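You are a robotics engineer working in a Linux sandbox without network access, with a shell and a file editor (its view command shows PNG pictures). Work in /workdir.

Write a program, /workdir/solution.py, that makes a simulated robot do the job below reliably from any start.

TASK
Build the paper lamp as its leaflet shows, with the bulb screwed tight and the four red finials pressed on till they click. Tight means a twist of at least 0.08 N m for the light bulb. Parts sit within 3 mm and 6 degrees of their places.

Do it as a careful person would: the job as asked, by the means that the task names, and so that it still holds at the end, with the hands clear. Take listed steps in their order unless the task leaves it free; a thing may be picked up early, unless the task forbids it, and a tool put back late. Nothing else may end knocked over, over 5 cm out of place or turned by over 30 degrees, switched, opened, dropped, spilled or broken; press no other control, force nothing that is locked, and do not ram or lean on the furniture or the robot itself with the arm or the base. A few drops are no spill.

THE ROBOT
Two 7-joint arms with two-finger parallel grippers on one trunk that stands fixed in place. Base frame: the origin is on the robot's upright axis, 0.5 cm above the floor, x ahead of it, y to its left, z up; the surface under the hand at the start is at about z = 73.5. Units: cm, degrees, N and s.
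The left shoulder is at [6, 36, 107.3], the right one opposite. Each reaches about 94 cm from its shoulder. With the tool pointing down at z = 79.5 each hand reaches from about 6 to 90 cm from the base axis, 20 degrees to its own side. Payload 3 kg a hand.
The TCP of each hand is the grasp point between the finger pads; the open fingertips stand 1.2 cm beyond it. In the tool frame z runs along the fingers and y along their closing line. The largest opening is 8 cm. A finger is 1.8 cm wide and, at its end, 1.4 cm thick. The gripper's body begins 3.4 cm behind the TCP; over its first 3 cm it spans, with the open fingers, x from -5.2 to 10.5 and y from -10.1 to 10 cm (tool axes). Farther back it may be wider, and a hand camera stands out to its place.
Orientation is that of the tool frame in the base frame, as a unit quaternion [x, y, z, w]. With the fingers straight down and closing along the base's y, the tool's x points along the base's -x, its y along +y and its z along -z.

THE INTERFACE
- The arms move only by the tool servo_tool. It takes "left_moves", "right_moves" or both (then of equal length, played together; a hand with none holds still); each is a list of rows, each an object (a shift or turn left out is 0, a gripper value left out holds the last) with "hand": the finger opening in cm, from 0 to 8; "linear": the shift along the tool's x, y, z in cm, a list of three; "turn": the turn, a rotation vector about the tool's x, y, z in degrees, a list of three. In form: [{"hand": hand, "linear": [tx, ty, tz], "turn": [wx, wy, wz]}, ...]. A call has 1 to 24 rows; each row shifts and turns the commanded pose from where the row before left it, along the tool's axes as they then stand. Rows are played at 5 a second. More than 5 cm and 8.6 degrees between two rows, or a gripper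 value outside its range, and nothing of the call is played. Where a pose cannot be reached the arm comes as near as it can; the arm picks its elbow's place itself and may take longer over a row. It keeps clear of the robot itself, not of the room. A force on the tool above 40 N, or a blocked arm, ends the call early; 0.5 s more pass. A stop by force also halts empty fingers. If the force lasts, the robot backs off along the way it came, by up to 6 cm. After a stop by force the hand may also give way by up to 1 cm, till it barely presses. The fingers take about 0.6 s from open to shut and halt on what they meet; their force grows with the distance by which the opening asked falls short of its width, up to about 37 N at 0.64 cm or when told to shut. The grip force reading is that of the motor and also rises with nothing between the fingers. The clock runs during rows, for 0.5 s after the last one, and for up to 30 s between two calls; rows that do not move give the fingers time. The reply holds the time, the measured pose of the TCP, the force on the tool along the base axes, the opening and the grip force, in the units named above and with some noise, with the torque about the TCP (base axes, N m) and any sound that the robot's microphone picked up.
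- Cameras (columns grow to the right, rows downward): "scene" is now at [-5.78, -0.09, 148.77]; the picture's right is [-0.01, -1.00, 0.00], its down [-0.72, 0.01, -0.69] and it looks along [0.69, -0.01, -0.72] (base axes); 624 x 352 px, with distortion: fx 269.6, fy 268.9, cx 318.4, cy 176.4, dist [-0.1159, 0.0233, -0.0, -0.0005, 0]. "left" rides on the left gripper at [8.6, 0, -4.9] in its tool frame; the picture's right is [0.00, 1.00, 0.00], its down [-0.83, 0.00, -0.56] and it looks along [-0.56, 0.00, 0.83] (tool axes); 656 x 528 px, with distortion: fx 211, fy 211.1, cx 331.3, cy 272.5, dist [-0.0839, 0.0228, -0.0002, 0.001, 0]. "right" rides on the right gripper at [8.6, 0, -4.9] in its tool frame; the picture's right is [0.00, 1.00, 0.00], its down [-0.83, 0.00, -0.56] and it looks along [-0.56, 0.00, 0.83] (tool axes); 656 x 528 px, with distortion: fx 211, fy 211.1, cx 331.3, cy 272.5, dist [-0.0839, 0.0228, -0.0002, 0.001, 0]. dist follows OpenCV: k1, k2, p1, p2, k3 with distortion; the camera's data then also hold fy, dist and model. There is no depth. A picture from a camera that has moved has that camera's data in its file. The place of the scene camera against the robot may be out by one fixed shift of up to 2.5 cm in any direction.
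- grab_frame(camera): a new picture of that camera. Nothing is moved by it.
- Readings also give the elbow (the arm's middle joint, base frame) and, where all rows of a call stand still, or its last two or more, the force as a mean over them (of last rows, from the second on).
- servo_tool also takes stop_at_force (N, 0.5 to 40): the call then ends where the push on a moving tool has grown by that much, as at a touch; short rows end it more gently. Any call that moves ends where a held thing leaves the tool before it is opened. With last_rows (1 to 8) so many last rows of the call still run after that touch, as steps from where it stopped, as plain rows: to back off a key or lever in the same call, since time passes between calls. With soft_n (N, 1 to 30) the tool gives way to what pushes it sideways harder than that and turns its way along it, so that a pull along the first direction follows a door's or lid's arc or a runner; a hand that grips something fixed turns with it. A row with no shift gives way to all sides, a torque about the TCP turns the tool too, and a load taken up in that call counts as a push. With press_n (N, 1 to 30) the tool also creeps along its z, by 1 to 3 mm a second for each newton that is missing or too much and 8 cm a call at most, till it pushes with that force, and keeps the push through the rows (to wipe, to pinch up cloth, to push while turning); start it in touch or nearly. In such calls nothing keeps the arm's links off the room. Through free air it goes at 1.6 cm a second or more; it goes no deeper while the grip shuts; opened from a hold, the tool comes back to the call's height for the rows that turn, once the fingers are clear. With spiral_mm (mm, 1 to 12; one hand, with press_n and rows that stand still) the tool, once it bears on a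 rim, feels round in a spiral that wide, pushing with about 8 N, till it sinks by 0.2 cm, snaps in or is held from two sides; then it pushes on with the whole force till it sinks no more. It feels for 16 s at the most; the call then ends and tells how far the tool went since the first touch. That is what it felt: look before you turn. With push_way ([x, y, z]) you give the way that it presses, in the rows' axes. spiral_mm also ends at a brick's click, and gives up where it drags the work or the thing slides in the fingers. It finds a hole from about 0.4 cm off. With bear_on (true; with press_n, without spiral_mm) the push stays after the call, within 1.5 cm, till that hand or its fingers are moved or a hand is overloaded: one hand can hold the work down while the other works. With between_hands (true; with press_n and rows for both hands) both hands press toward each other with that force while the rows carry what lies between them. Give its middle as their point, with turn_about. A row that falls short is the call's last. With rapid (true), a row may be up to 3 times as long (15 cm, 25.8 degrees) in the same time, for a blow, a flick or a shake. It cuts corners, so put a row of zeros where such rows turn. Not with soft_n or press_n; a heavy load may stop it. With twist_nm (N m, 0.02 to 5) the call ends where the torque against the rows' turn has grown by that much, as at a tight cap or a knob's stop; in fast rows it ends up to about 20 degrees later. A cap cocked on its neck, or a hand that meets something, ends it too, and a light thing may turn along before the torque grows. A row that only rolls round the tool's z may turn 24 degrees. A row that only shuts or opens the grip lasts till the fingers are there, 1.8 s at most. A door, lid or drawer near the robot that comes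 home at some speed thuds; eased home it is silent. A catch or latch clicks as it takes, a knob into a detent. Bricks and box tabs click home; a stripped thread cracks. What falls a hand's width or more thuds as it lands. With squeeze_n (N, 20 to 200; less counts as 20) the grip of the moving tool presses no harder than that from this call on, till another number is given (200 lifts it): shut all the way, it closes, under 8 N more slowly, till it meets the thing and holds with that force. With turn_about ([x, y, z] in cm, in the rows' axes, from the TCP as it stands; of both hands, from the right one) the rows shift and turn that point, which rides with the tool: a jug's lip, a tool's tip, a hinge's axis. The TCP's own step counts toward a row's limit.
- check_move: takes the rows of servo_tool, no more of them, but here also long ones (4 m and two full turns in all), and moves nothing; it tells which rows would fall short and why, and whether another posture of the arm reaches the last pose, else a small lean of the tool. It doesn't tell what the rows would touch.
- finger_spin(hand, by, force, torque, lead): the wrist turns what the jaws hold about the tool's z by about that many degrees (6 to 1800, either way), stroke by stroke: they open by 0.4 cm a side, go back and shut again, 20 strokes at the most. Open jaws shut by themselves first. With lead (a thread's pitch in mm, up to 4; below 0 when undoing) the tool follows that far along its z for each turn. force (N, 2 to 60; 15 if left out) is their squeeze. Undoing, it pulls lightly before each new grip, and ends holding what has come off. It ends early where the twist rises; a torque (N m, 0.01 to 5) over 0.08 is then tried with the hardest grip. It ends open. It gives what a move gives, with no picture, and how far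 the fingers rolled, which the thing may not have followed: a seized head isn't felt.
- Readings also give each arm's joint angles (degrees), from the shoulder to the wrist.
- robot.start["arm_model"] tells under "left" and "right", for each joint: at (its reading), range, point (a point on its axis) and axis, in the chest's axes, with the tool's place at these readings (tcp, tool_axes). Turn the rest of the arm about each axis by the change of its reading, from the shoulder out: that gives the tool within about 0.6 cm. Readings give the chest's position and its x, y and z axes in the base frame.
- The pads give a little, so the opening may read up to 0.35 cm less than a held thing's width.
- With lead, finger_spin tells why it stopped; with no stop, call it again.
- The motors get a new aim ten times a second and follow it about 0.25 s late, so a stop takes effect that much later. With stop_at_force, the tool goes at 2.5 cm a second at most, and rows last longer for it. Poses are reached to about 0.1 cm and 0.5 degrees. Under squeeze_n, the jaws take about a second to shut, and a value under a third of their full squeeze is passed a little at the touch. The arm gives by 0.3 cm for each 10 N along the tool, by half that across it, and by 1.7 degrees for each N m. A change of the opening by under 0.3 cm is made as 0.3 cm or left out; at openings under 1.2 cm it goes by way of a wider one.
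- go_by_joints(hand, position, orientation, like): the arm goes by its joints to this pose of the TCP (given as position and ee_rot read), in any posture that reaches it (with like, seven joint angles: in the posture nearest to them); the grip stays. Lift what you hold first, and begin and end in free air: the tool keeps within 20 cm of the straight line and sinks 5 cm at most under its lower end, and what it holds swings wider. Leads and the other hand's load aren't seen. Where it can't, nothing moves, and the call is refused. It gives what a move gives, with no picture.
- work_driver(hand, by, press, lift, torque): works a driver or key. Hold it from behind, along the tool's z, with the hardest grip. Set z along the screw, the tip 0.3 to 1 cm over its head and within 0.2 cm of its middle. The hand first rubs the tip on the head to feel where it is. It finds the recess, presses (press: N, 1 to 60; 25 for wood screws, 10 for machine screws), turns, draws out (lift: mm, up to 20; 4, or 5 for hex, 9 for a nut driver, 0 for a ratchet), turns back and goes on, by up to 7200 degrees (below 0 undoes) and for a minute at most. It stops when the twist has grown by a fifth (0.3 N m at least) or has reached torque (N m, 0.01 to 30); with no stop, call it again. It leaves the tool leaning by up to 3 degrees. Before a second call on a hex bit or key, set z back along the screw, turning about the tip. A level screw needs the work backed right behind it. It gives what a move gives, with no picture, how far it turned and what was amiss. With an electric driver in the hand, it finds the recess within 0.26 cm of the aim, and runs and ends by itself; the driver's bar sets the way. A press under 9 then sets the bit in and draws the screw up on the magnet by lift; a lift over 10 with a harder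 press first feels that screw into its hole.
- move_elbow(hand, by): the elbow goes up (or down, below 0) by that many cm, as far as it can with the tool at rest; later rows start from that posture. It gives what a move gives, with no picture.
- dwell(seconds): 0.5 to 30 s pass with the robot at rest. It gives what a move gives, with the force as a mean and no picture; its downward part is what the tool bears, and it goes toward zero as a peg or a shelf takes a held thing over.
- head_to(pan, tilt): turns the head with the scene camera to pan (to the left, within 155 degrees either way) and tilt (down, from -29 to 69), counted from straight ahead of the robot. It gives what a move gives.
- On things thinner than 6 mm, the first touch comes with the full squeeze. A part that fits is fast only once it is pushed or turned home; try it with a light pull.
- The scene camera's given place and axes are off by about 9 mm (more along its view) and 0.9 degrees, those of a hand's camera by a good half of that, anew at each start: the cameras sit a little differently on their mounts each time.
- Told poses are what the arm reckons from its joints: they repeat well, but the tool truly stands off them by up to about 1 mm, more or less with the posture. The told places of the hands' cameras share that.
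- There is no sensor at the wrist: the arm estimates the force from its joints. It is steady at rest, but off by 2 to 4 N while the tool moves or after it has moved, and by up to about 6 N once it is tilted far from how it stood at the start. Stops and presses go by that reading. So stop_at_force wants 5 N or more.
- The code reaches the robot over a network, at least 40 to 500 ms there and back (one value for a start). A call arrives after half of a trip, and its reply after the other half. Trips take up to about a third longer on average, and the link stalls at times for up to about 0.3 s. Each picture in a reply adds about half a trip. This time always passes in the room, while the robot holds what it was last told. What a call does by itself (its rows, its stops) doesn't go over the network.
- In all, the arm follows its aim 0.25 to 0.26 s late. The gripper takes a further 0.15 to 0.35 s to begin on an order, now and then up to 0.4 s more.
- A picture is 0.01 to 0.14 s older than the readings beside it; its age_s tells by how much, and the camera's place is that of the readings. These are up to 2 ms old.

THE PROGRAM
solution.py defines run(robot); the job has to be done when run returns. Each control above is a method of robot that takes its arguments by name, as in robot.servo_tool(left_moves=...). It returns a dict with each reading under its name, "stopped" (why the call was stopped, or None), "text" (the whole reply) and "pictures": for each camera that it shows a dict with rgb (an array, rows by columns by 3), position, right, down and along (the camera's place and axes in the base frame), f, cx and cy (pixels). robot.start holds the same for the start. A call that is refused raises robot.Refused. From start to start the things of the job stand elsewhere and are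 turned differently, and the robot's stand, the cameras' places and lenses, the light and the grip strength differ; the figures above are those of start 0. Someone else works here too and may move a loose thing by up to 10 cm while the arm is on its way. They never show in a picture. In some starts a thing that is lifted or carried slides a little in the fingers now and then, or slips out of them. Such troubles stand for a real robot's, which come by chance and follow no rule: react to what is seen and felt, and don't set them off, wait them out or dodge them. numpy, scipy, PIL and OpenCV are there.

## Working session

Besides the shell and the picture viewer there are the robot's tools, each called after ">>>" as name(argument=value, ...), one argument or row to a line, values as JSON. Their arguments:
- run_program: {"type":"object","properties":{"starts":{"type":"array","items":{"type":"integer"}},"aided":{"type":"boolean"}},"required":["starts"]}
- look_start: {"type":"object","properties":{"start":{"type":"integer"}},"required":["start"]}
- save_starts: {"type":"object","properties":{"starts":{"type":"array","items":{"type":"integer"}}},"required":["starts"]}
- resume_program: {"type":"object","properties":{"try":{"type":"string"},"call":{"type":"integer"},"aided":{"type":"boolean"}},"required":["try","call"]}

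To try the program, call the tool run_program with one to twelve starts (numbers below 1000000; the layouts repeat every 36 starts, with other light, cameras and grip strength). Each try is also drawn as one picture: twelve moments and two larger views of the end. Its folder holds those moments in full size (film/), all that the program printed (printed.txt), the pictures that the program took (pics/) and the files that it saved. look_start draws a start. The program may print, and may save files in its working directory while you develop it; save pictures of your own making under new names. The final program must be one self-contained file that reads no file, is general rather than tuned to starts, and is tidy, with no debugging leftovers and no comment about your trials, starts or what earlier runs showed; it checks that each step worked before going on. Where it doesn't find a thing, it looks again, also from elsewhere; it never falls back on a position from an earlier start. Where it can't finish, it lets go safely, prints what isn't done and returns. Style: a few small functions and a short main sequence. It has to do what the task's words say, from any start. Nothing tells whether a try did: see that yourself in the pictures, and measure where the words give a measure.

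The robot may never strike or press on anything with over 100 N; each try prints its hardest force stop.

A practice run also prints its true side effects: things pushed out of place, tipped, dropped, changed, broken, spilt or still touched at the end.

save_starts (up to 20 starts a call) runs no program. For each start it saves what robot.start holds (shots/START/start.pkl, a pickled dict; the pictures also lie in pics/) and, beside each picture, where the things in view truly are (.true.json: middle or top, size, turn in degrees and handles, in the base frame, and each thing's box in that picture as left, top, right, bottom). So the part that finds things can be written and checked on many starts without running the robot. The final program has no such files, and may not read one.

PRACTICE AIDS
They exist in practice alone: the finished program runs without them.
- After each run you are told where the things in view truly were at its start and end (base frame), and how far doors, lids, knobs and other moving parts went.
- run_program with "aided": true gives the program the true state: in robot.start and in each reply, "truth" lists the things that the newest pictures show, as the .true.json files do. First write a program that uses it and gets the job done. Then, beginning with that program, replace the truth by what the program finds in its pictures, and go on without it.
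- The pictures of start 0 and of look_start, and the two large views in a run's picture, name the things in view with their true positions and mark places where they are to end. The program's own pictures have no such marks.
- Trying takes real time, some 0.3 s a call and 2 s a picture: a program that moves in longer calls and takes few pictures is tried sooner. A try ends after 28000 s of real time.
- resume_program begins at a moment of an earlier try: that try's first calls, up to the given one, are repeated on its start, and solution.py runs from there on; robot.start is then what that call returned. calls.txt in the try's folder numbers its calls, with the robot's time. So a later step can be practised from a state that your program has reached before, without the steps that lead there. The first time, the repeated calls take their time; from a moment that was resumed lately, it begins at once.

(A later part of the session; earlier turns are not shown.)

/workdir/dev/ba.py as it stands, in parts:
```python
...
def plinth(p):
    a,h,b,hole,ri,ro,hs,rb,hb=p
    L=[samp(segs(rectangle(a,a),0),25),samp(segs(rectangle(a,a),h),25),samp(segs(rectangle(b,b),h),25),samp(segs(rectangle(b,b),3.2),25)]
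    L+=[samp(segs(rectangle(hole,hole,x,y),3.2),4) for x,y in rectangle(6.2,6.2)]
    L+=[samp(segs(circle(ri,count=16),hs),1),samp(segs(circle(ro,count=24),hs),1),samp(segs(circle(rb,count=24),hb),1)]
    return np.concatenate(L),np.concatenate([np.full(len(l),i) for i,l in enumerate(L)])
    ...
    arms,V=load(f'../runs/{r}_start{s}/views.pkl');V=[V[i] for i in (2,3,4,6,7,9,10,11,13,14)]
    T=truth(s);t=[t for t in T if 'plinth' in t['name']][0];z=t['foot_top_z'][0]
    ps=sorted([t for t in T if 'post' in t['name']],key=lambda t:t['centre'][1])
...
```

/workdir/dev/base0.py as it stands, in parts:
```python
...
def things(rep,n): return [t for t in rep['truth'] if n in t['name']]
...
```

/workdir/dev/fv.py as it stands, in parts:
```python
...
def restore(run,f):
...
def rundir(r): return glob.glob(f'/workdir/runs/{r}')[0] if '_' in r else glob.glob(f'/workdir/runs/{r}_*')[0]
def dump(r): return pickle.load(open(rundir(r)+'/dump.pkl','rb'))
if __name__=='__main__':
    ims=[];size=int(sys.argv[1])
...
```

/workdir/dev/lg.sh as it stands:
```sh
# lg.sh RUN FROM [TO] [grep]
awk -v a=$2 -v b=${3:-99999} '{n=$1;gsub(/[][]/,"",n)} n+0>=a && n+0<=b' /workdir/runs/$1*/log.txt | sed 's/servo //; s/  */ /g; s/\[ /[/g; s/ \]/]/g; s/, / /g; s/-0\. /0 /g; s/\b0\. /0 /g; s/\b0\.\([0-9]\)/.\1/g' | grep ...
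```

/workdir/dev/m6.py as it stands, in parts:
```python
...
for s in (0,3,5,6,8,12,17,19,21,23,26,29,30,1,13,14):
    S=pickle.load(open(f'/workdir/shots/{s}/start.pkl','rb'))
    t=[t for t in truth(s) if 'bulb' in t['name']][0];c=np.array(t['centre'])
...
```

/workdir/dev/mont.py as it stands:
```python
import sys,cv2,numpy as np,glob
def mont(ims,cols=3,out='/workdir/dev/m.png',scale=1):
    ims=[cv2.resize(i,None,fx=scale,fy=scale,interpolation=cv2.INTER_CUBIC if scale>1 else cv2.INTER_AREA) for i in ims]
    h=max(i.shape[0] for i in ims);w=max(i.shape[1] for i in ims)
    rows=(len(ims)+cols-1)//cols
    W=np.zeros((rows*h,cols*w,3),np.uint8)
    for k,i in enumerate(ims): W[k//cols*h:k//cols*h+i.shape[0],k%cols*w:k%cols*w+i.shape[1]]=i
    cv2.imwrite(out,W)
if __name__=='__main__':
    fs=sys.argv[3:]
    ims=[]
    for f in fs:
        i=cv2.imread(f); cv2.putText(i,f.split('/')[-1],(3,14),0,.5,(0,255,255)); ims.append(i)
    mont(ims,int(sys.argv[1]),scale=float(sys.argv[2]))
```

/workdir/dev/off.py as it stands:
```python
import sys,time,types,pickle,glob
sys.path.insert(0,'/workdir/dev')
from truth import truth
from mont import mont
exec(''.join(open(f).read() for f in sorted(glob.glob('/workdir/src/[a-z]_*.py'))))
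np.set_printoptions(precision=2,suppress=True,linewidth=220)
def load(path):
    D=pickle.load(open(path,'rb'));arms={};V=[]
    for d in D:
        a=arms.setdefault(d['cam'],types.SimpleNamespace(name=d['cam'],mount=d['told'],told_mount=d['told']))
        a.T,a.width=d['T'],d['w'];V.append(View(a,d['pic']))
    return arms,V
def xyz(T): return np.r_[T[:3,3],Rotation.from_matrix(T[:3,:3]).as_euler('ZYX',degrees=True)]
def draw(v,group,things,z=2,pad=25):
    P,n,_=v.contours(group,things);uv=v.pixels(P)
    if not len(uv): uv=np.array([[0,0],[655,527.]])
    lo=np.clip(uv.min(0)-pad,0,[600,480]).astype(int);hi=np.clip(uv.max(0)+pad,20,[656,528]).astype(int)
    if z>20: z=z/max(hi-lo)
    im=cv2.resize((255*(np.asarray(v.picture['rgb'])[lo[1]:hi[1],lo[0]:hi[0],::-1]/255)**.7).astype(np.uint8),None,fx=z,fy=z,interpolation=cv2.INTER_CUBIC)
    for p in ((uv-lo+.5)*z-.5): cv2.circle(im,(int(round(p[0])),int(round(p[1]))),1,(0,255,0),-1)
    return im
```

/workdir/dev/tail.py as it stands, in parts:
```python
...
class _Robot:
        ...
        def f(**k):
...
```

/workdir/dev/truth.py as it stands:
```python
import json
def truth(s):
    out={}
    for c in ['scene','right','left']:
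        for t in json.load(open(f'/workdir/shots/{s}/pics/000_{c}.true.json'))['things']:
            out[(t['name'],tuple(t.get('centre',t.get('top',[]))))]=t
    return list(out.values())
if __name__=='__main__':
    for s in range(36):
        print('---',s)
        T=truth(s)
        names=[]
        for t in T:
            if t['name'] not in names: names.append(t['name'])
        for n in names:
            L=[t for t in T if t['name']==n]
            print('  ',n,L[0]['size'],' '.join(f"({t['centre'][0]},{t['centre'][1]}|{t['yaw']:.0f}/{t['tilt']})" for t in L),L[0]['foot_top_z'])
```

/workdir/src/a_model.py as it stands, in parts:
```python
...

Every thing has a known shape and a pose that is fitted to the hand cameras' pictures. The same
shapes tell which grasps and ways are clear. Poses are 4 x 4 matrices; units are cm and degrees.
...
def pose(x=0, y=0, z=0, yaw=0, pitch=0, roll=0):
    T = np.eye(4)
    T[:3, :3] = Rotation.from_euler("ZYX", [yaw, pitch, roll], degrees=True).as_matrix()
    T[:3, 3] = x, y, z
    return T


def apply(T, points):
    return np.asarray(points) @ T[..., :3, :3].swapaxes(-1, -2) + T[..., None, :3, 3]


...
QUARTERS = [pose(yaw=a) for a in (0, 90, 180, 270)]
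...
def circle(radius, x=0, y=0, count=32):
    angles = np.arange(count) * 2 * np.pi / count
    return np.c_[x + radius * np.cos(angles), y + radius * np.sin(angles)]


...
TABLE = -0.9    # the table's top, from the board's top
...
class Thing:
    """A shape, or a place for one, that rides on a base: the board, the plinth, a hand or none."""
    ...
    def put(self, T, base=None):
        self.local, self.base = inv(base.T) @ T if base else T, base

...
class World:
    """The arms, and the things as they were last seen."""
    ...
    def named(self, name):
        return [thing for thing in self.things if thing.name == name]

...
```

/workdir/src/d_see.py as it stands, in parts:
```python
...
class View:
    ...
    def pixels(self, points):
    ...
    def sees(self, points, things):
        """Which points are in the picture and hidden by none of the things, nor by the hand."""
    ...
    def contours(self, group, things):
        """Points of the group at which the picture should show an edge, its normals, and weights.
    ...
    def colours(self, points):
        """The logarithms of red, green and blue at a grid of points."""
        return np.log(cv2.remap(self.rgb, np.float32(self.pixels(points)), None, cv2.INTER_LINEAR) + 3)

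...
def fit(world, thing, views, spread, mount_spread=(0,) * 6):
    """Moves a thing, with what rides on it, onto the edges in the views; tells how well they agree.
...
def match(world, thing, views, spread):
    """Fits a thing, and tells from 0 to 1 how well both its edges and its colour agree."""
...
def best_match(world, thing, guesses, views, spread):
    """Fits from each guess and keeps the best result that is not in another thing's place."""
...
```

>>> run_program(
  starts=[2,5,6,7],
  aided=true,
)

```text
start 2: the program ran to its end; ended at 732 s after 356 calls; force stops 0; side effects: none; picture: runs/022_start2/film.png
truly, at the start (base frame, cm): lamp plinth middle [60.6, -8.9, 76.6], turned -97.0 degrees; grooved post middle [71.9, 23.0, 83.5], turned -97.0 degrees; grooved post middle [71.2, 16.9, 83.5], turned -7.0 degrees; grooved post middle [70.5, 10.7, 83.5], turned -7.0 degrees; grooved post middle [69.8, 4.5, 83.5], turned -97.0 degrees; paper panel middle [60.7, -25.8, 81.4], turned 173.0 degrees; paper panel middle [60.0, -31.3, 81.4], turned 173.0 degrees; paper panel middle [59.4, -36.9, 81.4], turned 173.0 degrees; paper panel middle [58.7, -42.4, 81.4], turned 173.0 degrees; top frame middle [52.9, 25.8, 74.6], turned -2.0 degrees; light bulb middle [40.4, -8.2, 75.4], turned 28.0 degrees; red finial middle [42.9, -19.3, 75.2], turned 94.0 degrees; red finial middle [37.2, -33.2, 75.2], turned -43.0 degrees; red finial middle [48.2, -31.9, 75.2], turned 128.0 degrees; red finial middle [66.9, -38.2, 75.2], turned 73.0 degrees; blue work board middle [56.7, -8.4, 74.3], turned -97.0 degrees
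truly, at the end (base frame, cm): lamp plinth middle [60.8, -8.8, 76.6], turned -97.0 degrees; grooved post middle [67.8, -3.5, 85.2], turned 83.0 degrees; grooved post middle [53.8, -14.2, 85.2], turned -8.0 degrees; grooved post middle [66.1, -15.8, 85.2], turned 84.0 degrees; grooved post middle [55.5, -1.9, 85.2], turned -97.0 degrees; paper panel middle [59.0, -8.7, 84.5], turned -76.0 degrees; paper panel middle [54.6, -8.1, 84.7], turned -98.0 degrees; paper panel middle [59.9, -15.1, 84.7], turned 172.0 degrees; top frame middle [60.8, -8.8, 92.9], turned -8.0 degrees; light bulb middle [60.8, -8.8, 80.9], turned 175.0 degrees; red finial middle [67.8, -3.5, 94.9], turned -55.0 degrees; red finial middle [37.2, -33.2, 75.2], turned -43.0 degrees; red finial middle [48.2, -31.9, 75.2], turned 128.0 degrees; red finial middle [66.9, -38.2, 75.2], turned 73.0 degrees; blue work board middle [56.7, -8.4, 74.3], turned -97.0 degrees; paper lamp leaflet middle [88.8, -12.3, 86.3], turned -107.0 degrees
bulb@40l37/40 post@83l0/0 post@106l10/10 post@132l0/0 post@152l0/0 pane@176r2/0 pane@229r2/0 pane@257r2/0 pane@278r2/0 fram@299l0/0 fini@323r0/0 clock: 728.8
left_position: [59.52, 33.51, 105.98]
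left_ee_rot: [-0.663, 0.749, -0.001, 0.003]
left_contact_force: [1.8, -2.6, 0.2]
left_wrist_torque: [0.49, 0.21, -0.09]
left_grip_width: 4.77
left_grip_force: 0.1
left_joint angles: [-16.3, -1.4, 18.8, 122.0, 0.3, 59.1, 85.4]
left_elbow: [13.52, 35.4, 139.11]
right_position: [67.96, -3.41, 94.89]
right_ee_rot: [-0.064, 0.998, -0.001, -0.014]
right_contact_force: [-1.5, -1.6, 25.4]
right_wrist_torque: [-0.07, 0.16, -0.04]
right_grip_width: 2.09
right_grip_force: 35.6
right_joint angles: [32.8, 34.7, -6.6, 86.7, 5.0, 60.4, 17.6]
right_elbow: [27.3, -23.4, 128.6]
right joints allow a turn about the tool's z of: [110.0, -250.0]
chest position: [-0.06, -0.02, 107.31]
chest axes: [[1.0, 0.0, 0.0006], [0.0, 1.0, 0.0], [-0.0006, 0.0, 1.0]]
head pan, tilt: [-9.4, 49.5]
heard: snap

EXC Trouble('the right hand was stopped on its way') ['transfer:1026', 'transfer:968', 'release:931', 'follow:417']
END calls 356 clock 732 cpu 36

start 5: the program ran to its end; ended at 107 s after 42 calls; force stops 0; side effects: none; picture: runs/022_start5/film.png
truly, at the start (base frame, cm): lamp plinth middle [64.1, 4.8, 77.3], turned -58.0 degrees; grooved post middle [70.4, 39.9, 84.2], turned -80.0 degrees; grooved post middle [71.4, 33.8, 84.2], turned 10.0 degrees; grooved post middle [72.5, 27.7, 84.2], turned 10.0 degrees; grooved post middle [73.5, 21.6, 84.2], turned -80.0 degrees; paper panel middle [73.3, -10.1, 82.1], turned -170.0 degrees; paper panel middle [74.3, -15.6, 82.1], turned -170.0 degrees; paper panel middle [75.2, -21.1, 82.1], turned -170.0 degrees; paper panel middle [76.1, -26.6, 82.1], turned -170.0 degrees; top frame middle [50.8, 34.6, 75.3], turned -170.0 degrees; light bulb middle [62.9, 42.3, 76.1], turned -60.0 degrees; red finial middle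 [59.9, -18.8, 75.9], turned -141.0 degrees; red finial middle [63.7, -14.5, 75.9], turned 85.0 degrees; red finial middle [56.2, -25.8, 75.9], turned -149.0 degrees; red finial middle [67.6, -31.4, 75.9], turned 1.0 degrees; blue work board middle [64.6, 5.4, 75.0], turned -80.0 degrees
truly, at the end (base frame, cm): lamp plinth middle [64.1, 4.8, 77.3], turned -58.0 degrees; grooved post middle [70.4, 39.9, 84.2], turned -80.0 degrees; grooved post middle [71.4, 33.8, 84.2], turned 10.0 degrees; grooved post middle [72.5, 27.7, 84.2], turned 10.0 degrees; grooved post middle [73.5, 21.6, 84.2], turned -80.0 degrees; paper panel middle [73.3, -10.1, 82.1], turned -170.0 degrees; paper panel middle [74.3, -15.6, 82.1], turned -170.0 degrees; paper panel middle [75.2, -21.1, 82.1], turned -170.0 degrees; paper panel middle [76.1, -26.6, 82.1], turned -170.0 degrees; top frame middle [50.8, 34.6, 75.3], turned -170.0 degrees; light bulb middle [62.9, 42.3, 76.1], turned -60.0 degrees; red finial middle [59.9, -18.8, 75.9], turned -141.0 degrees; red finial middle [63.7, -14.5, 75.9], turned 85.0 degrees; red finial middle [56.2, -25.8, 75.9], turned -149.0 degrees; red finial middle [67.6, -31.4, 75.9], turned 1.0 degrees; folded yellow t-shirt middle [76.1, -55.4, 76.8], turned -79.0 degrees

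EXC Trouble('no hand can bring a bulb to its seat') ['run:1040', 'run:983', 'install:976', 'next_step:550']
END calls 42 clock 107 cpu 15

start 6: the program ran to its end; ended at 158 s after 51 calls; force stops 0; side effects: none; picture: runs/022_start6/film.png
truly, at the start (base frame, cm): lamp plinth middle [67.2, -4.8, 77.8], turned -17.0 degrees; grooved post middle [83.7, 26.4, 84.7], turned -90.0 degrees; grooved post middle [83.7, 20.2, 84.7], turned 0.0 degrees; grooved post middle [83.7, 14.0, 84.7], turned 0.0 degrees; grooved post middle [83.7, 7.8, 84.7], turned -90.0 degrees; paper panel middle [78.1, -23.4, 82.6], turned 180.0 degrees; paper panel middle [78.1, -29.0, 82.6], turned 180.0 degrees; paper panel middle [78.1, -34.6, 82.6], turned 180.0 degrees; paper panel middle [78.1, -40.2, 82.6], turned 180.0 degrees; top frame middle [67.7, 20.9, 75.8], turned -90.0 degrees; light bulb middle [68.2, -19.5, 76.6], turned -11.0 degrees; red finial middle [57.1, -41.0, 76.4], turned 56.0 degrees; red finial middle [70.4, -46.5, 75.5], turned -40.0 degrees; red finial middle [77.3, -46.7, 75.5], turned -97.0 degrees; red finial middle [57.9, -33.4, 76.4], turned -119.0 degrees; blue work board middle [72.2, -6.6, 75.5], turned -90.0 degrees
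truly, at the end (base frame, cm): lamp plinth middle [67.2, -4.8, 77.8], turned -17.0 degrees; grooved post middle [83.7, 26.4, 84.7], turned -90.0 degrees; grooved post middle [83.7, 20.2, 84.7], turned 0.0 degrees; grooved post middle [83.7, 14.0, 84.7], turned 0.0 degrees; grooved post middle [83.7, 7.8, 84.7], turned -90.0 degrees; paper panel middle [78.1, -23.4, 82.6], turned 180.0 degrees; paper panel middle [78.1, -29.0, 82.6], turned 180.0 degrees; paper panel middle [78.1, -34.6, 82.6], turned 180.0 degrees; paper panel middle [78.1, -40.2, 82.6], turned 180.0 degrees; top frame middle [67.7, 20.9, 75.8], turned -90.0 degrees; light bulb middle [68.2, -19.5, 76.6], turned -11.0 degrees; red finial middle [57.1, -41.0, 76.4], turned 56.0 degrees; red finial middle [70.4, -46.5, 75.5], turned -40.0 degrees; red finial middle [77.3, -46.7, 75.5], turned -97.0 degrees; red finial middle [57.9, -33.4, 76.4], turned -119.0 degrees; folded yellow t-shirt middle [73.2, -68.5, 77.3], turned -89.0 degrees

EXC Trouble('no hand can bring a bulb to its seat') ['run:1040', 'run:983', 'install:976', 'next_step:550']
END calls 51 clock 158 cpu 15

start 7: the program ran to its end; ended at 381 s after 138 calls; force stops 0; side effects: an post is still touched; picture: runs/022_start7/film.png
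truly, at the start (base frame, cm): lamp plinth middle [67.7, 4.1, 78.5], turned 96.0 degrees; grooved post middle [70.5, 40.0, 85.4], turned -81.0 degrees; grooved post middle [71.5, 33.9, 85.4], turned 9.0 degrees; grooved post middle [72.5, 27.7, 85.4], turned 9.0 degrees; grooved post middle [73.5, 21.6, 85.4], turned -81.0 degrees; paper panel middle [73.1, -10.0, 83.3], turned -171.0 degrees; paper panel middle [74.0, -15.6, 83.3], turned -171.0 degrees; paper panel middle [74.9, -21.1, 83.3], turned -171.0 degrees; paper panel middle [75.8, -26.6, 83.3], turned -171.0 degrees; top frame middle [55.6, 39.1, 76.5], turned 42.0 degrees; light bulb middle [53.1, -5.5, 77.3], turned 7.0 degrees; red finial middle [54.3, -16.2, 77.1], turned 138.0 degrees; red finial middle [68.0, -29.6, 77.1], turned -161.0 degrees; red finial middle [53.2, -26.7, 77.1], turned 9.0 degrees; red finial middle [63.1, -18.1, 77.1], turned 74.0 degrees; blue work board middle [64.5, 5.6, 76.2], turned -81.0 degrees
truly, at the end (base frame, cm): lamp plinth middle [67.6, 4.1, 78.5], turned 95.0 degrees; grooved post middle [74.8, -1.6, 89.4], turned 96.0 degrees; grooved post middle [71.5, 33.9, 85.4], turned 9.0 degrees; grooved post middle [72.5, 27.7, 85.4], turned 9.0 degrees; grooved post middle [73.5, 21.6, 85.4], turned -81.0 degrees; paper panel middle [73.1, -10.0, 83.3], turned -171.0 degrees; paper panel middle [74.0, -15.6, 83.3], turned -171.0 degrees; paper panel middle [74.9, -21.1, 83.3], turned -171.0 degrees; paper panel middle [75.8, -26.6, 83.3], turned -171.0 degrees; top frame middle [55.6, 39.1, 76.5], turned 42.0 degrees; light bulb middle [67.6, 4.1, 82.8], turned -156.0 degrees; red finial middle [54.3, -16.2, 77.1], turned 138.0 degrees; red finial middle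 [68.0, -29.6, 77.1], turned -161.0 degrees; red finial middle [53.2, -26.7, 77.1], turned 9.0 degrees; red finial middle [63.1, -18.1, 77.1], turned 74.0 degrees; blue work board middle [64.5, 5.6, 76.2], turned -81.0 degrees
bulb@44r37/40 post@79l10/10 
EXC Trouble('the post does not go in') ['install:976', 'transfer:1026', 'transfer:964', 'insert:924']
END calls 138 clock 381 cpu 17
```

```bash
cd /workdir; sh dev/lg.sh 022_start2 186 229 | grep -v '^ '; sh dev/lg.sh 022_start2 344 | grep -v '^ '
```

```text
[186] r t466 1 [59.2 -25.75 88.16] F [.3 .0 1.3] w .6 j3 10.2 
[187] r t471 22 [66.71 -11.14 109.64] F [-.4 1.9 -.3] w .6 j3 20.4 
[188] r t472 2 [66.67 -11.17 112.32] F [-.5 .8 .0] w .6 j3 20.5 
[190] r t473 2 [66.71 -11.21 109.26] F [-.4 1.0 -1.1] w .6 j3 20.3 
[191] fit#84 panel held 2 .75 [-.07 .03 .26 .06 .36 -.03]
[191] fit#85 plinth 2 .57 [.01 .04 0 .28 0 0.]
[192] r t474 3 [66.76 -11.18 107.06] F [-1.0 .4 2.0] w .6 j3 20.2 
[193] r t478 12 5 [66.76 -11.15 106.41] F [-1.2 -.5 6.0] w .6 j3 20.2 
[194] fit#86 panel held 1 .77 [-.05 .01 .04 -.06 -.22 -.03]
[195] r t479 2 [66.76 -11.2 107.16] F [-1.0 .7 -1.4] w .6 j3 20.2 
[196] r t480 3 [66.89 -11.22 112.62] F [.4 .7 .3] w .6 j3 20.4 
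[198] r t481 2 [66.9 -11.22 109.57] F [.1 .5 -.4] w .6 j3 20.1 
[199] fit#87 panel held 2 .71 [0 0 .04 -.08 .38 .01]
[199] fit#88 plinth 2 .51 [-.02 0 0 -.15 0 0.]
[200] r t482 3 [66.89 -11.23 107.05] F [.4 .7 -.3] w .6 j3 20.0 
[201] r t485 11 5 [66.92 -11.19 106.36] F [-.1 1.1 3.4] w .6 j3 20.0 
[202] fit#89 panel held 1 .64 [0 0 .01 -.04 .43 -.06]
[203] r t486 2 [66.95 -11.14 107.59] F [-.7 1.1 -1.7] w .6 j3 20.1 
[204] r t488 3 [66.84 -11.11 112.57] F [-1.3 1.5 .7] w .6 j3 20.3 
[206] r t489 2 [66.82 -11.06 109.61] F [-1.0 1.2 .9] w .6 j3 20.2 
[207] fit#90 panel held 2 .71 [-.04 0 .02 .03 -.4 -.02]
[207] fit#91 plinth 2 .55 [0 -.01 0 .14 0 0.]
[208] r t490 3 [66.79 -11.09 107.09] F [1.3 .2 -.7] w .6 j3 20.0 
[209] r t493 11 5 [66.82 -11.12 106.35] F [-1.1 1.7 .7] w .6 j3 20.0 row 11 (right): F as was ask 
[210] r t494 2 [66.82 -11.09 107.61] F [-.6 .4 -.1] w .6 j3 20.0 
[211] r t495 3 [66.67 -11.11 112.65] F [-.7 .4 .9] w .6 j3 20.3 
[213] r t496 2 [66.68 -11.12 109.61] F [1.5 1.5 .5] w .6 j3 20.0 
[214] fit#92 panel held 2 .79 [-.05 0 .06 -.01 .12 .11]
[214] fit#93 plinth 2 .57 [.01 .01 0 .03 0 0.]
[215] r t498 3 [66.67 -11.11 107.21] F [-.5 1.3 .3] w .6 j3 19.9 
[216] r t501 12 5 [66.64 -11.1 106.33] F [.9 .3 2.4] w .6 j3 19.9 
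[217] fit#94 panel held 1 .72 [-.01 0 -.13 -.05 -1.83 .01]
[218] r t502 2 [66.7 -11.12 107.53] F [-1.3 1.5 -.4] w .6 j3 19.9 
[219] r t503 3 [66.51 -11.29 112.61] F [.0 .9 .5] w .6 j3 19.9 
[221] r t504 2 [66.53 -11.3 109.52] F [-1.6 2.1 -.2] w .6 j3 19.7 
[222] fit#95 panel held 2 .77 [.03 0 .11 .01 1.91 -.01]
[222] fit#96 plinth 2 .56 [.02 0 0 -.04 0 0.]
[223] r t506 3 [66.55 -11.3 107.2] F [-.6 1.2 .7] w .6 j3 19.8 
[224] r t509 12 5 [66.58 -11.29 106.35] F [-.8 .7 4.9] w .6 j3 19.7 
[225] fit#97 panel held 1 .77 [.05 0 .02 -.06 -.39 -.01]
[226] r t510 24 8 [66.55 -11.32 105.76] F [-1.4 .6 1.2] w .6 j3 19.6 row 5 (right): F as was aske 
[227] r t511 1 [66.57 -11.28 105.78] F [-.8 .5 .7] w 2.2 j3 19.6 
[228] r t512 2 [66.57 -11.29 105.78] F [-.9 .5 .7] w 2.2 j3 19.6 
[229] fit#98 panel 1 .34 [0 -.05 0 1.44 0 6.07]
[229] ===== pane@229r2/0 [6.01 -22.06 .01] -> [4.23 6.32 3.22] grasp [0 0 14.1 0 0 0.]
[344] r t715 2 [67.41 -3.54 97.43] F [.2 2.1 .3] w 2.09 j3 -5.1 
[345] r t716 3 [67.64 -3.55 102.41] F [-1.6 -.5 -.4] w 2.09 j3 -5.2 
[347] r t717 2 [67.63 -3.55 99.45] F [-.9 1.2 .4] w 2.09 j3 -5.0 
[348] fit#130 finial held 2 .82 [-.09 -.01 .05 .03 -.99 .15]
[348] fit#131 plinth 2 .47 [.02 -.02 .01 -.01 0 0.]
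[349] r t718 3 [67.57 -3.58 96.95] F [-.4 1.8 .4] w 2.09 j3 -6.7 
[350] r t721 11 5 [67.59 -3.51 96.06] F [.0 -.1 .8] w 2.09 j3 -6.6 
[351] fit#132 finial held 1 .83 [.08 0 -.05 -.01 .51 -.08]
[352] r t722 2 8 [67.67 -3.51 95.61] F [-.6 1.3 1.5] w 2.09 j3 -6.7 
[353] r t724 7 6 [67.7 -3.51 95.29] F [1.3 .6 4.9] w 2.09 j3 -6.6 
[354] r t729 20 30 [67.96 -3.41 94.89] F [-1.5 -1.6 25.4] w 2.09 j3 -6.6 {'heard': 'snap'}
[355] r t731 1 [68.03 -3.41 94.91] F [-1.1 .2 .2] w 3.69 j3 -6.5 
[356] r t732 2 [67.8 -3.55 96.47] F [.0 .0 .2] w 3.69 j3 -6.4 
[356] Traceback (most recent call last):
```

```bash
cd /workdir && python3 -c "
import cv2
im=cv2.imread('runs/022_start2/film.png');cv2.imwrite('dev/m.png',im[600:])"
```

```text
(no output)
```

View /workdir/dev/m.png

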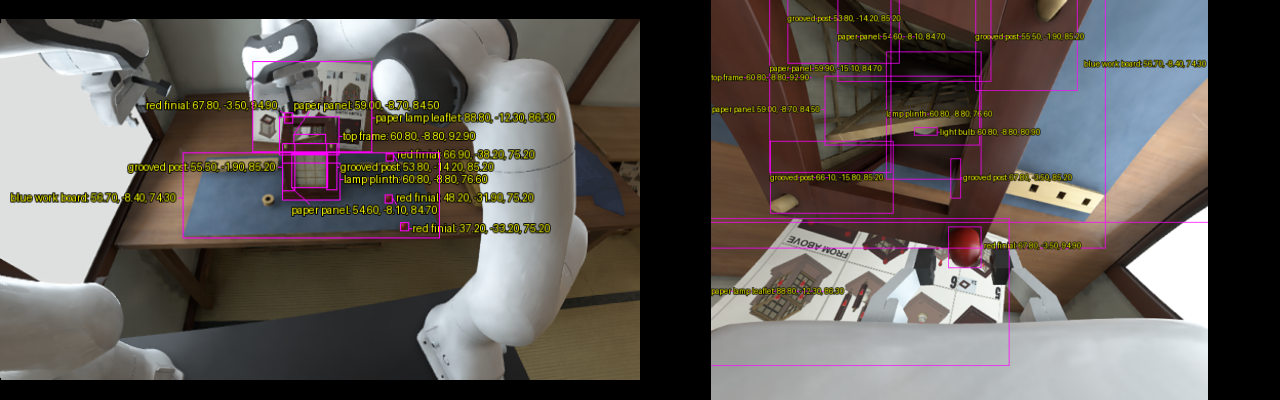

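```bash
cd /workdir && sh dev/lg.sh 022_start7 76 112 | grep -v '^ '; cd dev; python3 - <<'E'
from fv import *
def crop(run,k,point,half=45,z=5,extra=None):
    F,S=dump(run);f=F[k];w,t,V=restore(rundir(run),f);t.put(f['T'],t.base);v=V[-1]
    c=v.pixels(apply(t.T,[point]))[0].round().astype(int);lo=c-half
    raw=(255*(np.asarray(v.picture['rgb'])[lo[1]:lo[1]+2*half,lo[0]:lo[0]+2*half,::-1]/255)**.6).astype(np.uint8)
    im=cv2.resize(raw,None,fx=z,fy=z,interpolation=cv2.INTER_CUBIC)
    for g,col in(([t],(0,255,0)),([o for o in w.things if o is not t],(0,255,255))):
        for p in (v.pixels(v.contours(g,w.things)[0])-lo+.5)*z-.5: cv2.circle(im,tuple(np.round(p).astype(int)),1,col,-1)
    return im
F,S=dump('022_start7');ks=[i for i,f in enumerate(F) if f['held'] and f['name']=='post'];print(ks)
mont([crop('022_start2',86,(5.45,0,0)),crop('022_start2',86,(-5.45,0,0)),crop('022_start7',ks[1],(0,0,-1))],3)
E
```

```text
[76] finge l t300 0 [67.6 4.17 84.31] F [.5 .2 1.9] w 5.36 j3 17.5 the twist at the wrist rose {'fingers rolled': 355.0 'strokes': 5}
[77] l t301 1 [67.6 4.17 84.3] F [.5 .1 1.9] w 5.36 j3 17.5 
[78] l t302 3 [67.56 4.12 92.33] F [.9 .0 .0] w 5.36 j3 19.5 
[79] fit#59 plinth 1 .83 [0 0 .01 -.27 0 0.]
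[79] ===== post@79l10/10 [11.56 33.07 .13] -> [8.62 -8.5 1.84] grasp [0 0 15.7 90. 10. -0.]
[80] l t304 1 [67.57 4.13 92.3] F [1.0 .0 -.2] w 4.06 j3 19.4 
[81] l t310 24 [70.47 39.98 97.07] F [-.5 .1 1.4] w 4.06 j3 -1.4 
[82] l t311 1 [70.47 39.96 97.07] F [-.5 .1 1.4] w 4.06 j3 -1.4 
[83] fit#60 post 1 .67 [.06 -.03 -.02 .25 -.3 -.28]
[84] l t312 2 [70.48 40.01 95.11] F [.0 .9 .7] w 4.06 j3 -1.4 
[85] fit#61 post 1 .73 [.05 .04 0 -.17 -.2 .01]
[86] l t315 11 7 [70.5 40.07 91.68] F [1.2 .6 1.4] w 4.06 j3 -1.2 
[87] l t317 1 [70.51 40.07 91.7] F [1.2 .5 1.6] w 2.39 j3 -1.2 
[88] l t322 24 [70.63 16.31 98.33] F [.7 -.5 -.5] w 2.39 j3 16.1 
[89] l t326 15 [74.43 -1.46 95.71] F [.5 1.3 -1.0] w 2.39 j3 26.2 
[90] l t327 3 [74.43 -1.51 100.85] F [1.3 -.4 -.3] w 2.39 j3 27.0 
[92] l t329 2 [74.36 -1.4 97.8] F [1.5 .5 -.1] w 2.39 j3 26.5 
[93] fit#62 post held 2 .64 [-.04 .05 -.1 .13 -2.55 -.04]
[93] fit#63 plinth 2 .70 [.03 .03 0 0 0 0.]
[94] l t330 3 [74.42 -1.42 95.24] F [.2 2.6 -.4] w 2.39 j3 25.2 
[95] l t333 12 5 [74.45 -1.44 94.88] F [.9 2.6 .4] w 2.39 j3 25.1 row 8 (left): F as was asked 
[96] l t334 2 [74.43 -1.43 95.72] F [1.5 1.0 -.3] w 2.39 j3 25.3 
[97] l t335 3 [74.52 -1.37 100.75] F [.7 .4 -.7] w 2.39 j3 26.4 
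[99] l t337 2 [74.5 -1.29 97.67] F [.2 .4 -.9] w 2.39 j3 25.9 
[100] fit#64 post held 2 .54 [-.02 0 -.01 .14 -.69 -.07]
[100] fit#65 plinth 2 .73 [-.01 .03 0 .05 0 0.]
[101] l t338 3 [74.54 -1.37 95.2] F [2.0 -.1 -.9] w 2.39 j3 24.9 
[102] l t341 11 5 [74.51 -1.37 94.9] F [1.7 -.2 -.4] w 2.39 j3 24.8 row 8 (left): F as was asked 
[103] l t342 2 [74.51 -1.38 95.67] F [1.7 .3 -1.0] w 2.39 j3 25.0 
[104] l t343 3 [74.51 -1.22 100.69] F [.7 .7 .1] w 2.39 j3 26.1 
[106] l t344 2 [74.51 -1.2 97.69] F [1.5 -.3 -1.0] w 2.39 j3 25.4 
[107] fit#66 post held 2 .55 [-.01 0 .01 .07 .38 -0.]
[107] fit#67 plinth 2 .68 [-.01 -.04 0 .03 0 0.]
[108] l t346 3 [74.49 -1.23 95.21] F [.8 .0 .6] w 2.39 j3 24.8 
[109] l t349 11 5 [74.51 -1.24 94.92] F [1.7 -.5 1.6] w 2.39 j3 24.7 row 8 (left): F as was asked 
[110] l t350 2 [74.48 -1.25 95.68] F [1.7 -.4 -.1] w 2.39 j3 24.9 
[111] l t351 3 [74.35 -1.19 100.69] F [1.0 .3 -.4] w 2.39 j3 26.2 
[62, 64, 66, 68, 70, 72, 74]
```

View /workdir/dev/m.png

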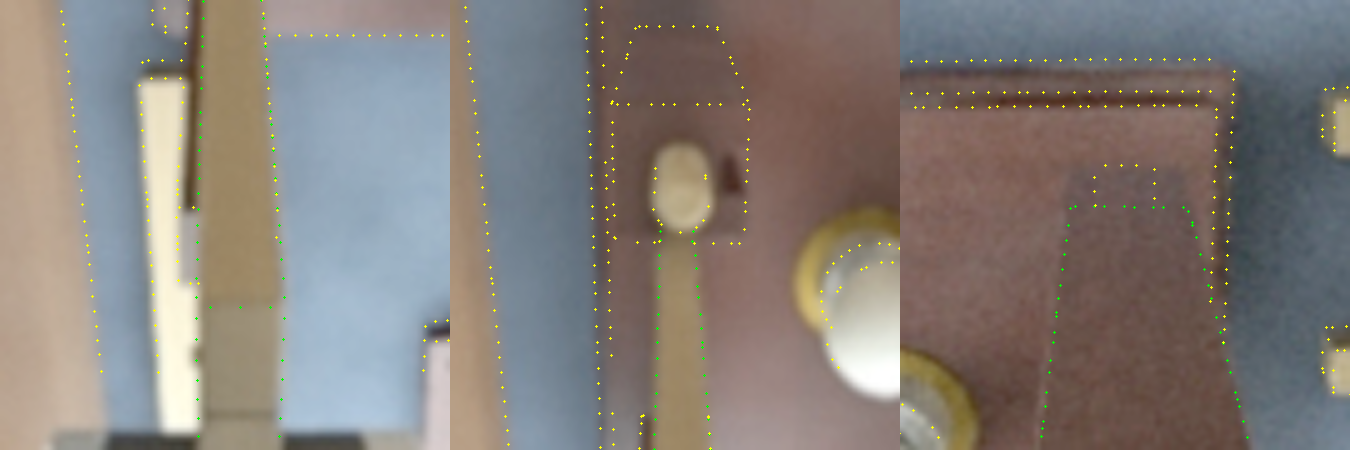

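```bash
cd /workdir/dev && cat > mk.py <<'E'
"""true worlds of all layouts, with the bulb's pose fitted to the start pictures"""
from off import *
def mkworld(s,robot=None):
    T=truth(s);N=lambda n:[t for t in T if n in t['name']]
    st=pickle.load(open(f'/workdir/shots/{s}/start.pkl','rb'))
    robot=robot or types.SimpleNamespace();robot.start=st
    w=World(robot)
    ps=sorted(N('post'),key=lambda t:t['centre'][1]);z=N('plinth')[0]['foot_top_z'][0]
    d=np.subtract(ps[3]['centre'],ps[0]['centre']);yaw=np.degrees(np.arctan2(-d[0],d[1]))
    w.board.put(pose(*ps[0]['centre'][:2],z,yaw)@pose(-11.5,-14.4))
    t=N('plinth')[0];w.plinth.put(pose(*t['centre'][:2],z,t['yaw']))
    w.things+=[Thing('leaflet',w.board.T@pose(21,0,TABLE,pitch=-63)),w.plinth]
    for p,a in zip(w.named('post'),(-90,0,0,-90)):p.local=p.local@pose(yaw=a)
    t=N('frame')[0];w.things.append(Thing('frame',pose(*t['centre'][:2],z,t['yaw'])))
    t=N('bulb')[0];w.things.append(Thing('bulb',pose(*t['centre'],0,t['tilt'])@pose(z=-3.3)));w.bt=t
    for t in N('finial'): w.things.append(Thing('finial',pose(*t['centre'][:2],t['foot_top_z'][0])))
    return w,st
if __name__=='__main__':
    B={}
    for s in range(36):
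        w,st=mkworld(s);b=w.named('bulb')[0];t=w.bt;R=[]
        V=[View(a,st['pictures'][a.name]) for a in w.arms]
        for v in V:
            fit(w,w.board,[v],(0,)*6,(0.4,0.4,0.6,0.5,0.5,0.5))
        l=w.named('leaflet')[0];sl=best_match(w,l,[w.board.T@pose(21,y,TABLE,pitch=-63) for y in range(-10,11,5)],V,(2,2.5,0,6,0,0))
        for a in range(0,360,20):
            b.put(pose(*t['centre'],a,t['tilt'])@pose(z=-3.3));r=match(w,b,V,(.1,.1,.03,8,0,0))
            R.append((r-norm(apply(b.T,[[0,0,3.3]])[0]-t['centre'])*.2,b.T))
        r,T=max(R,key=lambda x:x[0]);B[s]=(T,l.T);o=inv(w.board.T)@T
        print(f"{s}:{r:.2f}({o[0,3]:.0f},{o[1,3]:.0f},{np.degrees(np.arctan2(o[1,2],o[0,2])):.0f}) b{w.board.T[0,3]:.0f},{w.board.T[1,3]:.0f} n{len(w.named('finial'))}",end=' | ',flush=True)
    pickle.dump(B,open('bulbs.pkl','wb'))
E
python3 mk.py; python3 - <<'E'
from fv import *
for r in('022_start2','022_start5','022_start6','022_start7'):
    F,S=dump(r);n=min(k for k in S if isinstance(k,int) and len(S[k]['things'])>=18) if any(isinstance(k,int) and len(S[k]['things'])>=18 for k in S) else None
    f=[f for f in F if f['name']=='finial'][0];B=[T for n,T,_ in f['others'] if n=='board'][0]
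    print();print(r,[int(round(xyz(inv(B)@T)[3])) for n,T,_ in f['others'] if n=='post'],[xyz(inv(B)@T).round(0) for n,T,_ in f['others'] if n in('bulb','leaflet')])
E
```

```text
0:0.57(4,23,-148) b72,3 n4 | 1:0.72(-12,-2,80) b66,4 n4 | 2:0.49(-13,1,-145) b57,-9 n4 | 3:0.56(-9,17,-108) b67,12 n3 | 4:0.69(-19,-3,-33) b57,9 n4 | 5:0.56(3,34,67) b65,5 n4 | 6:0.73(-1,-11,-153) b72,-7 n4 | 7:0.74(-11,-11,137) b64,6 n4 | 8:0.54(18,27,12) b60,-14 n4 | 9:0.62(-14,-12,29) b72,0 n4 | 10:0.73(-14,-11,27) b61,2 n4 | 11:0.69(-19,14,-47) b63,-6 n2 | 12:0.45(20,34,-137) b69,-6 n4 | 13:0.69(-8,-19,147) b59,-5 n4 | 14:0.50(-11,-21,100) b65,8 n4 | 15:0.57(-14,-5,96) b65,-1 n4 | 16:0.58(-10,-4,116) b59,-12 n4 | 17:0.67(1,18,-44) b65,8 n3 | 18:0.79(-12,20,-15) b63,9 n3 | 19:0.57(6,13,-106) b62,13 n4 | 20:0.65(-10,18,127) b68,20 n4 | 21:0.71(-5,-9,-99) b74,-5 n4 | 22:0.92(-15,8,-29) b45,2 n4 | 23:0.73(-2,9,170) b59,7 n3 | 24:0.67(-19,5,-32) b71,-11 n4 | 25:0.63(-8,11,-132) b62,10 n4 | 26:0.60(15,29,73) b57,0 n4 | 27:0.67(-10,6,127) b65,-5 n4 | 28:0.69(0,13,8) b57,8 n3 | 29:0.69(1,19,-64) b61,-5 n3 | 30:0.47(3,11,127) b66,7 n4 | 31:0.71(-17,2,-28) b57,-20 n4 | 32:0.70(-12,-3,157) b59,5 n4 | 33:0.83(-8,3,-178) b56,-21 n4 | 34:0.64(-14,21,-63) b70,-8 n3 | 35:0.68(-11,18,-119) b63,-0 n4 | 
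022_start2 [-90, 0, 0, 0] [array([ 23.,   2.,  -1., -10., -63.,   0.]), array([ -14.,    0.,    1., -145.,   77.,   -0.])]

022_start5 [-90, -1, 0, -91] [array([ 19.,  -1.,  -1.,   0., -63.,   0.]), array([ 3., 34.,  1., 70., 80., -0.])]

022_start6 [-91, 0, 0, -90] [array([ 20.,   4.,  -1.,   3., -63.,   0.]), array([  -1.,  -11.,    1., -150.,   77.,   -0.])]

022_start7 [-90, 0, 0, -90] [array([ 22.,  -5.,  -1.,   4., -63.,   0.]), array([-11., -11.,   1., 136.,  77.,  -1.])]
```

```bash
cd /workdir/dev && python3 - <<'E'
from fv import *
S=set()
for s in range(36):
    ps=sorted([t for t in truth(s) if 'post' in t['name']],key=lambda t:t['centre'][1]);d=np.subtract(ps[3]['centre'],ps[0]['centre']);yaw=np.degrees(np.arctan2(-d[0],d[1]))
    S.add(tuple(round((p['yaw']-yaw)/90) for p in ps))
print(S)
ims=[]
for r in('022_start2','022_start7'):
    F,_=dump(r);f=[f for f in F if f['name']=='post'][3];w,t,V=restore(rundir(r),f);t.put(f['T'])
    t.put(pose(*t.T[:3,3],xyz(w.board.T)[3]))
    stripes = np.array([[(1.2, y, z) for z in range(3, 16)] for y in (0, -0.8, 0.8)])
    for face,turn in enumerate(QUARTERS):
        o=[]
        for i,view in enumerate(V):
            x, y, _ = (inv(t.T @ turn) @ view.T)[:3, 3];points = apply(t.T @ turn, stripes);light = view.colours(points).mean(2);s=view.sees(points[0], w.things)
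            if x>1.2*abs(y) and s.any():o.append(f'{i}:{(light[1:].min(0) - light[0])[s].mean():.2f}x{s.sum()}')
        print(r,face,*o)
    if r=='022_start2':
        for i in(7,8,9,13):
            c=V[i].pixels(apply(t.T,[[0,0,10]]))[0].astype(int).clip(50,[600,470]);ims.append(cv2.resize((255*(V[i].picture['rgb'][c[1]-50:c[1]+50,c[0]-50:c[0]+50,::-1]/255)**.6).astype(np.uint8),None,fx=2.2,fy=2.2))
    f=[f for f in F if f['name']=='post' and len(f['views'])==1][1];w,t,V=restore(rundir(r),f)
    c=V[0].pixels(apply(t.T,[[0,0,16]]))[0].astype(int);ims.append(cv2.resize((255*(V[0].picture['rgb'][c[1]-50:c[1]+50,c[0]-50:c[0]+50,::-1]/255)**.6).astype(np.uint8),None,fx=2.2,fy=2.2))
mont(ims,6)
E
```

```text
{(-1, 0, 0, -1)}
022_start2 0 13:0.68x13
022_start2 1
022_start2 2 7:-0.03x13 8:-0.03x7
022_start2 3 1:-0.66x13 3:0.93x13 9:-0.01x13 12:-0.04x8
022_start7 0 13:0.66x13
022_start7 1
022_start7 2 7:-0.03x13
022_start7 3 1:0.47x13 9:-0.13x13 12:0.20x7
```

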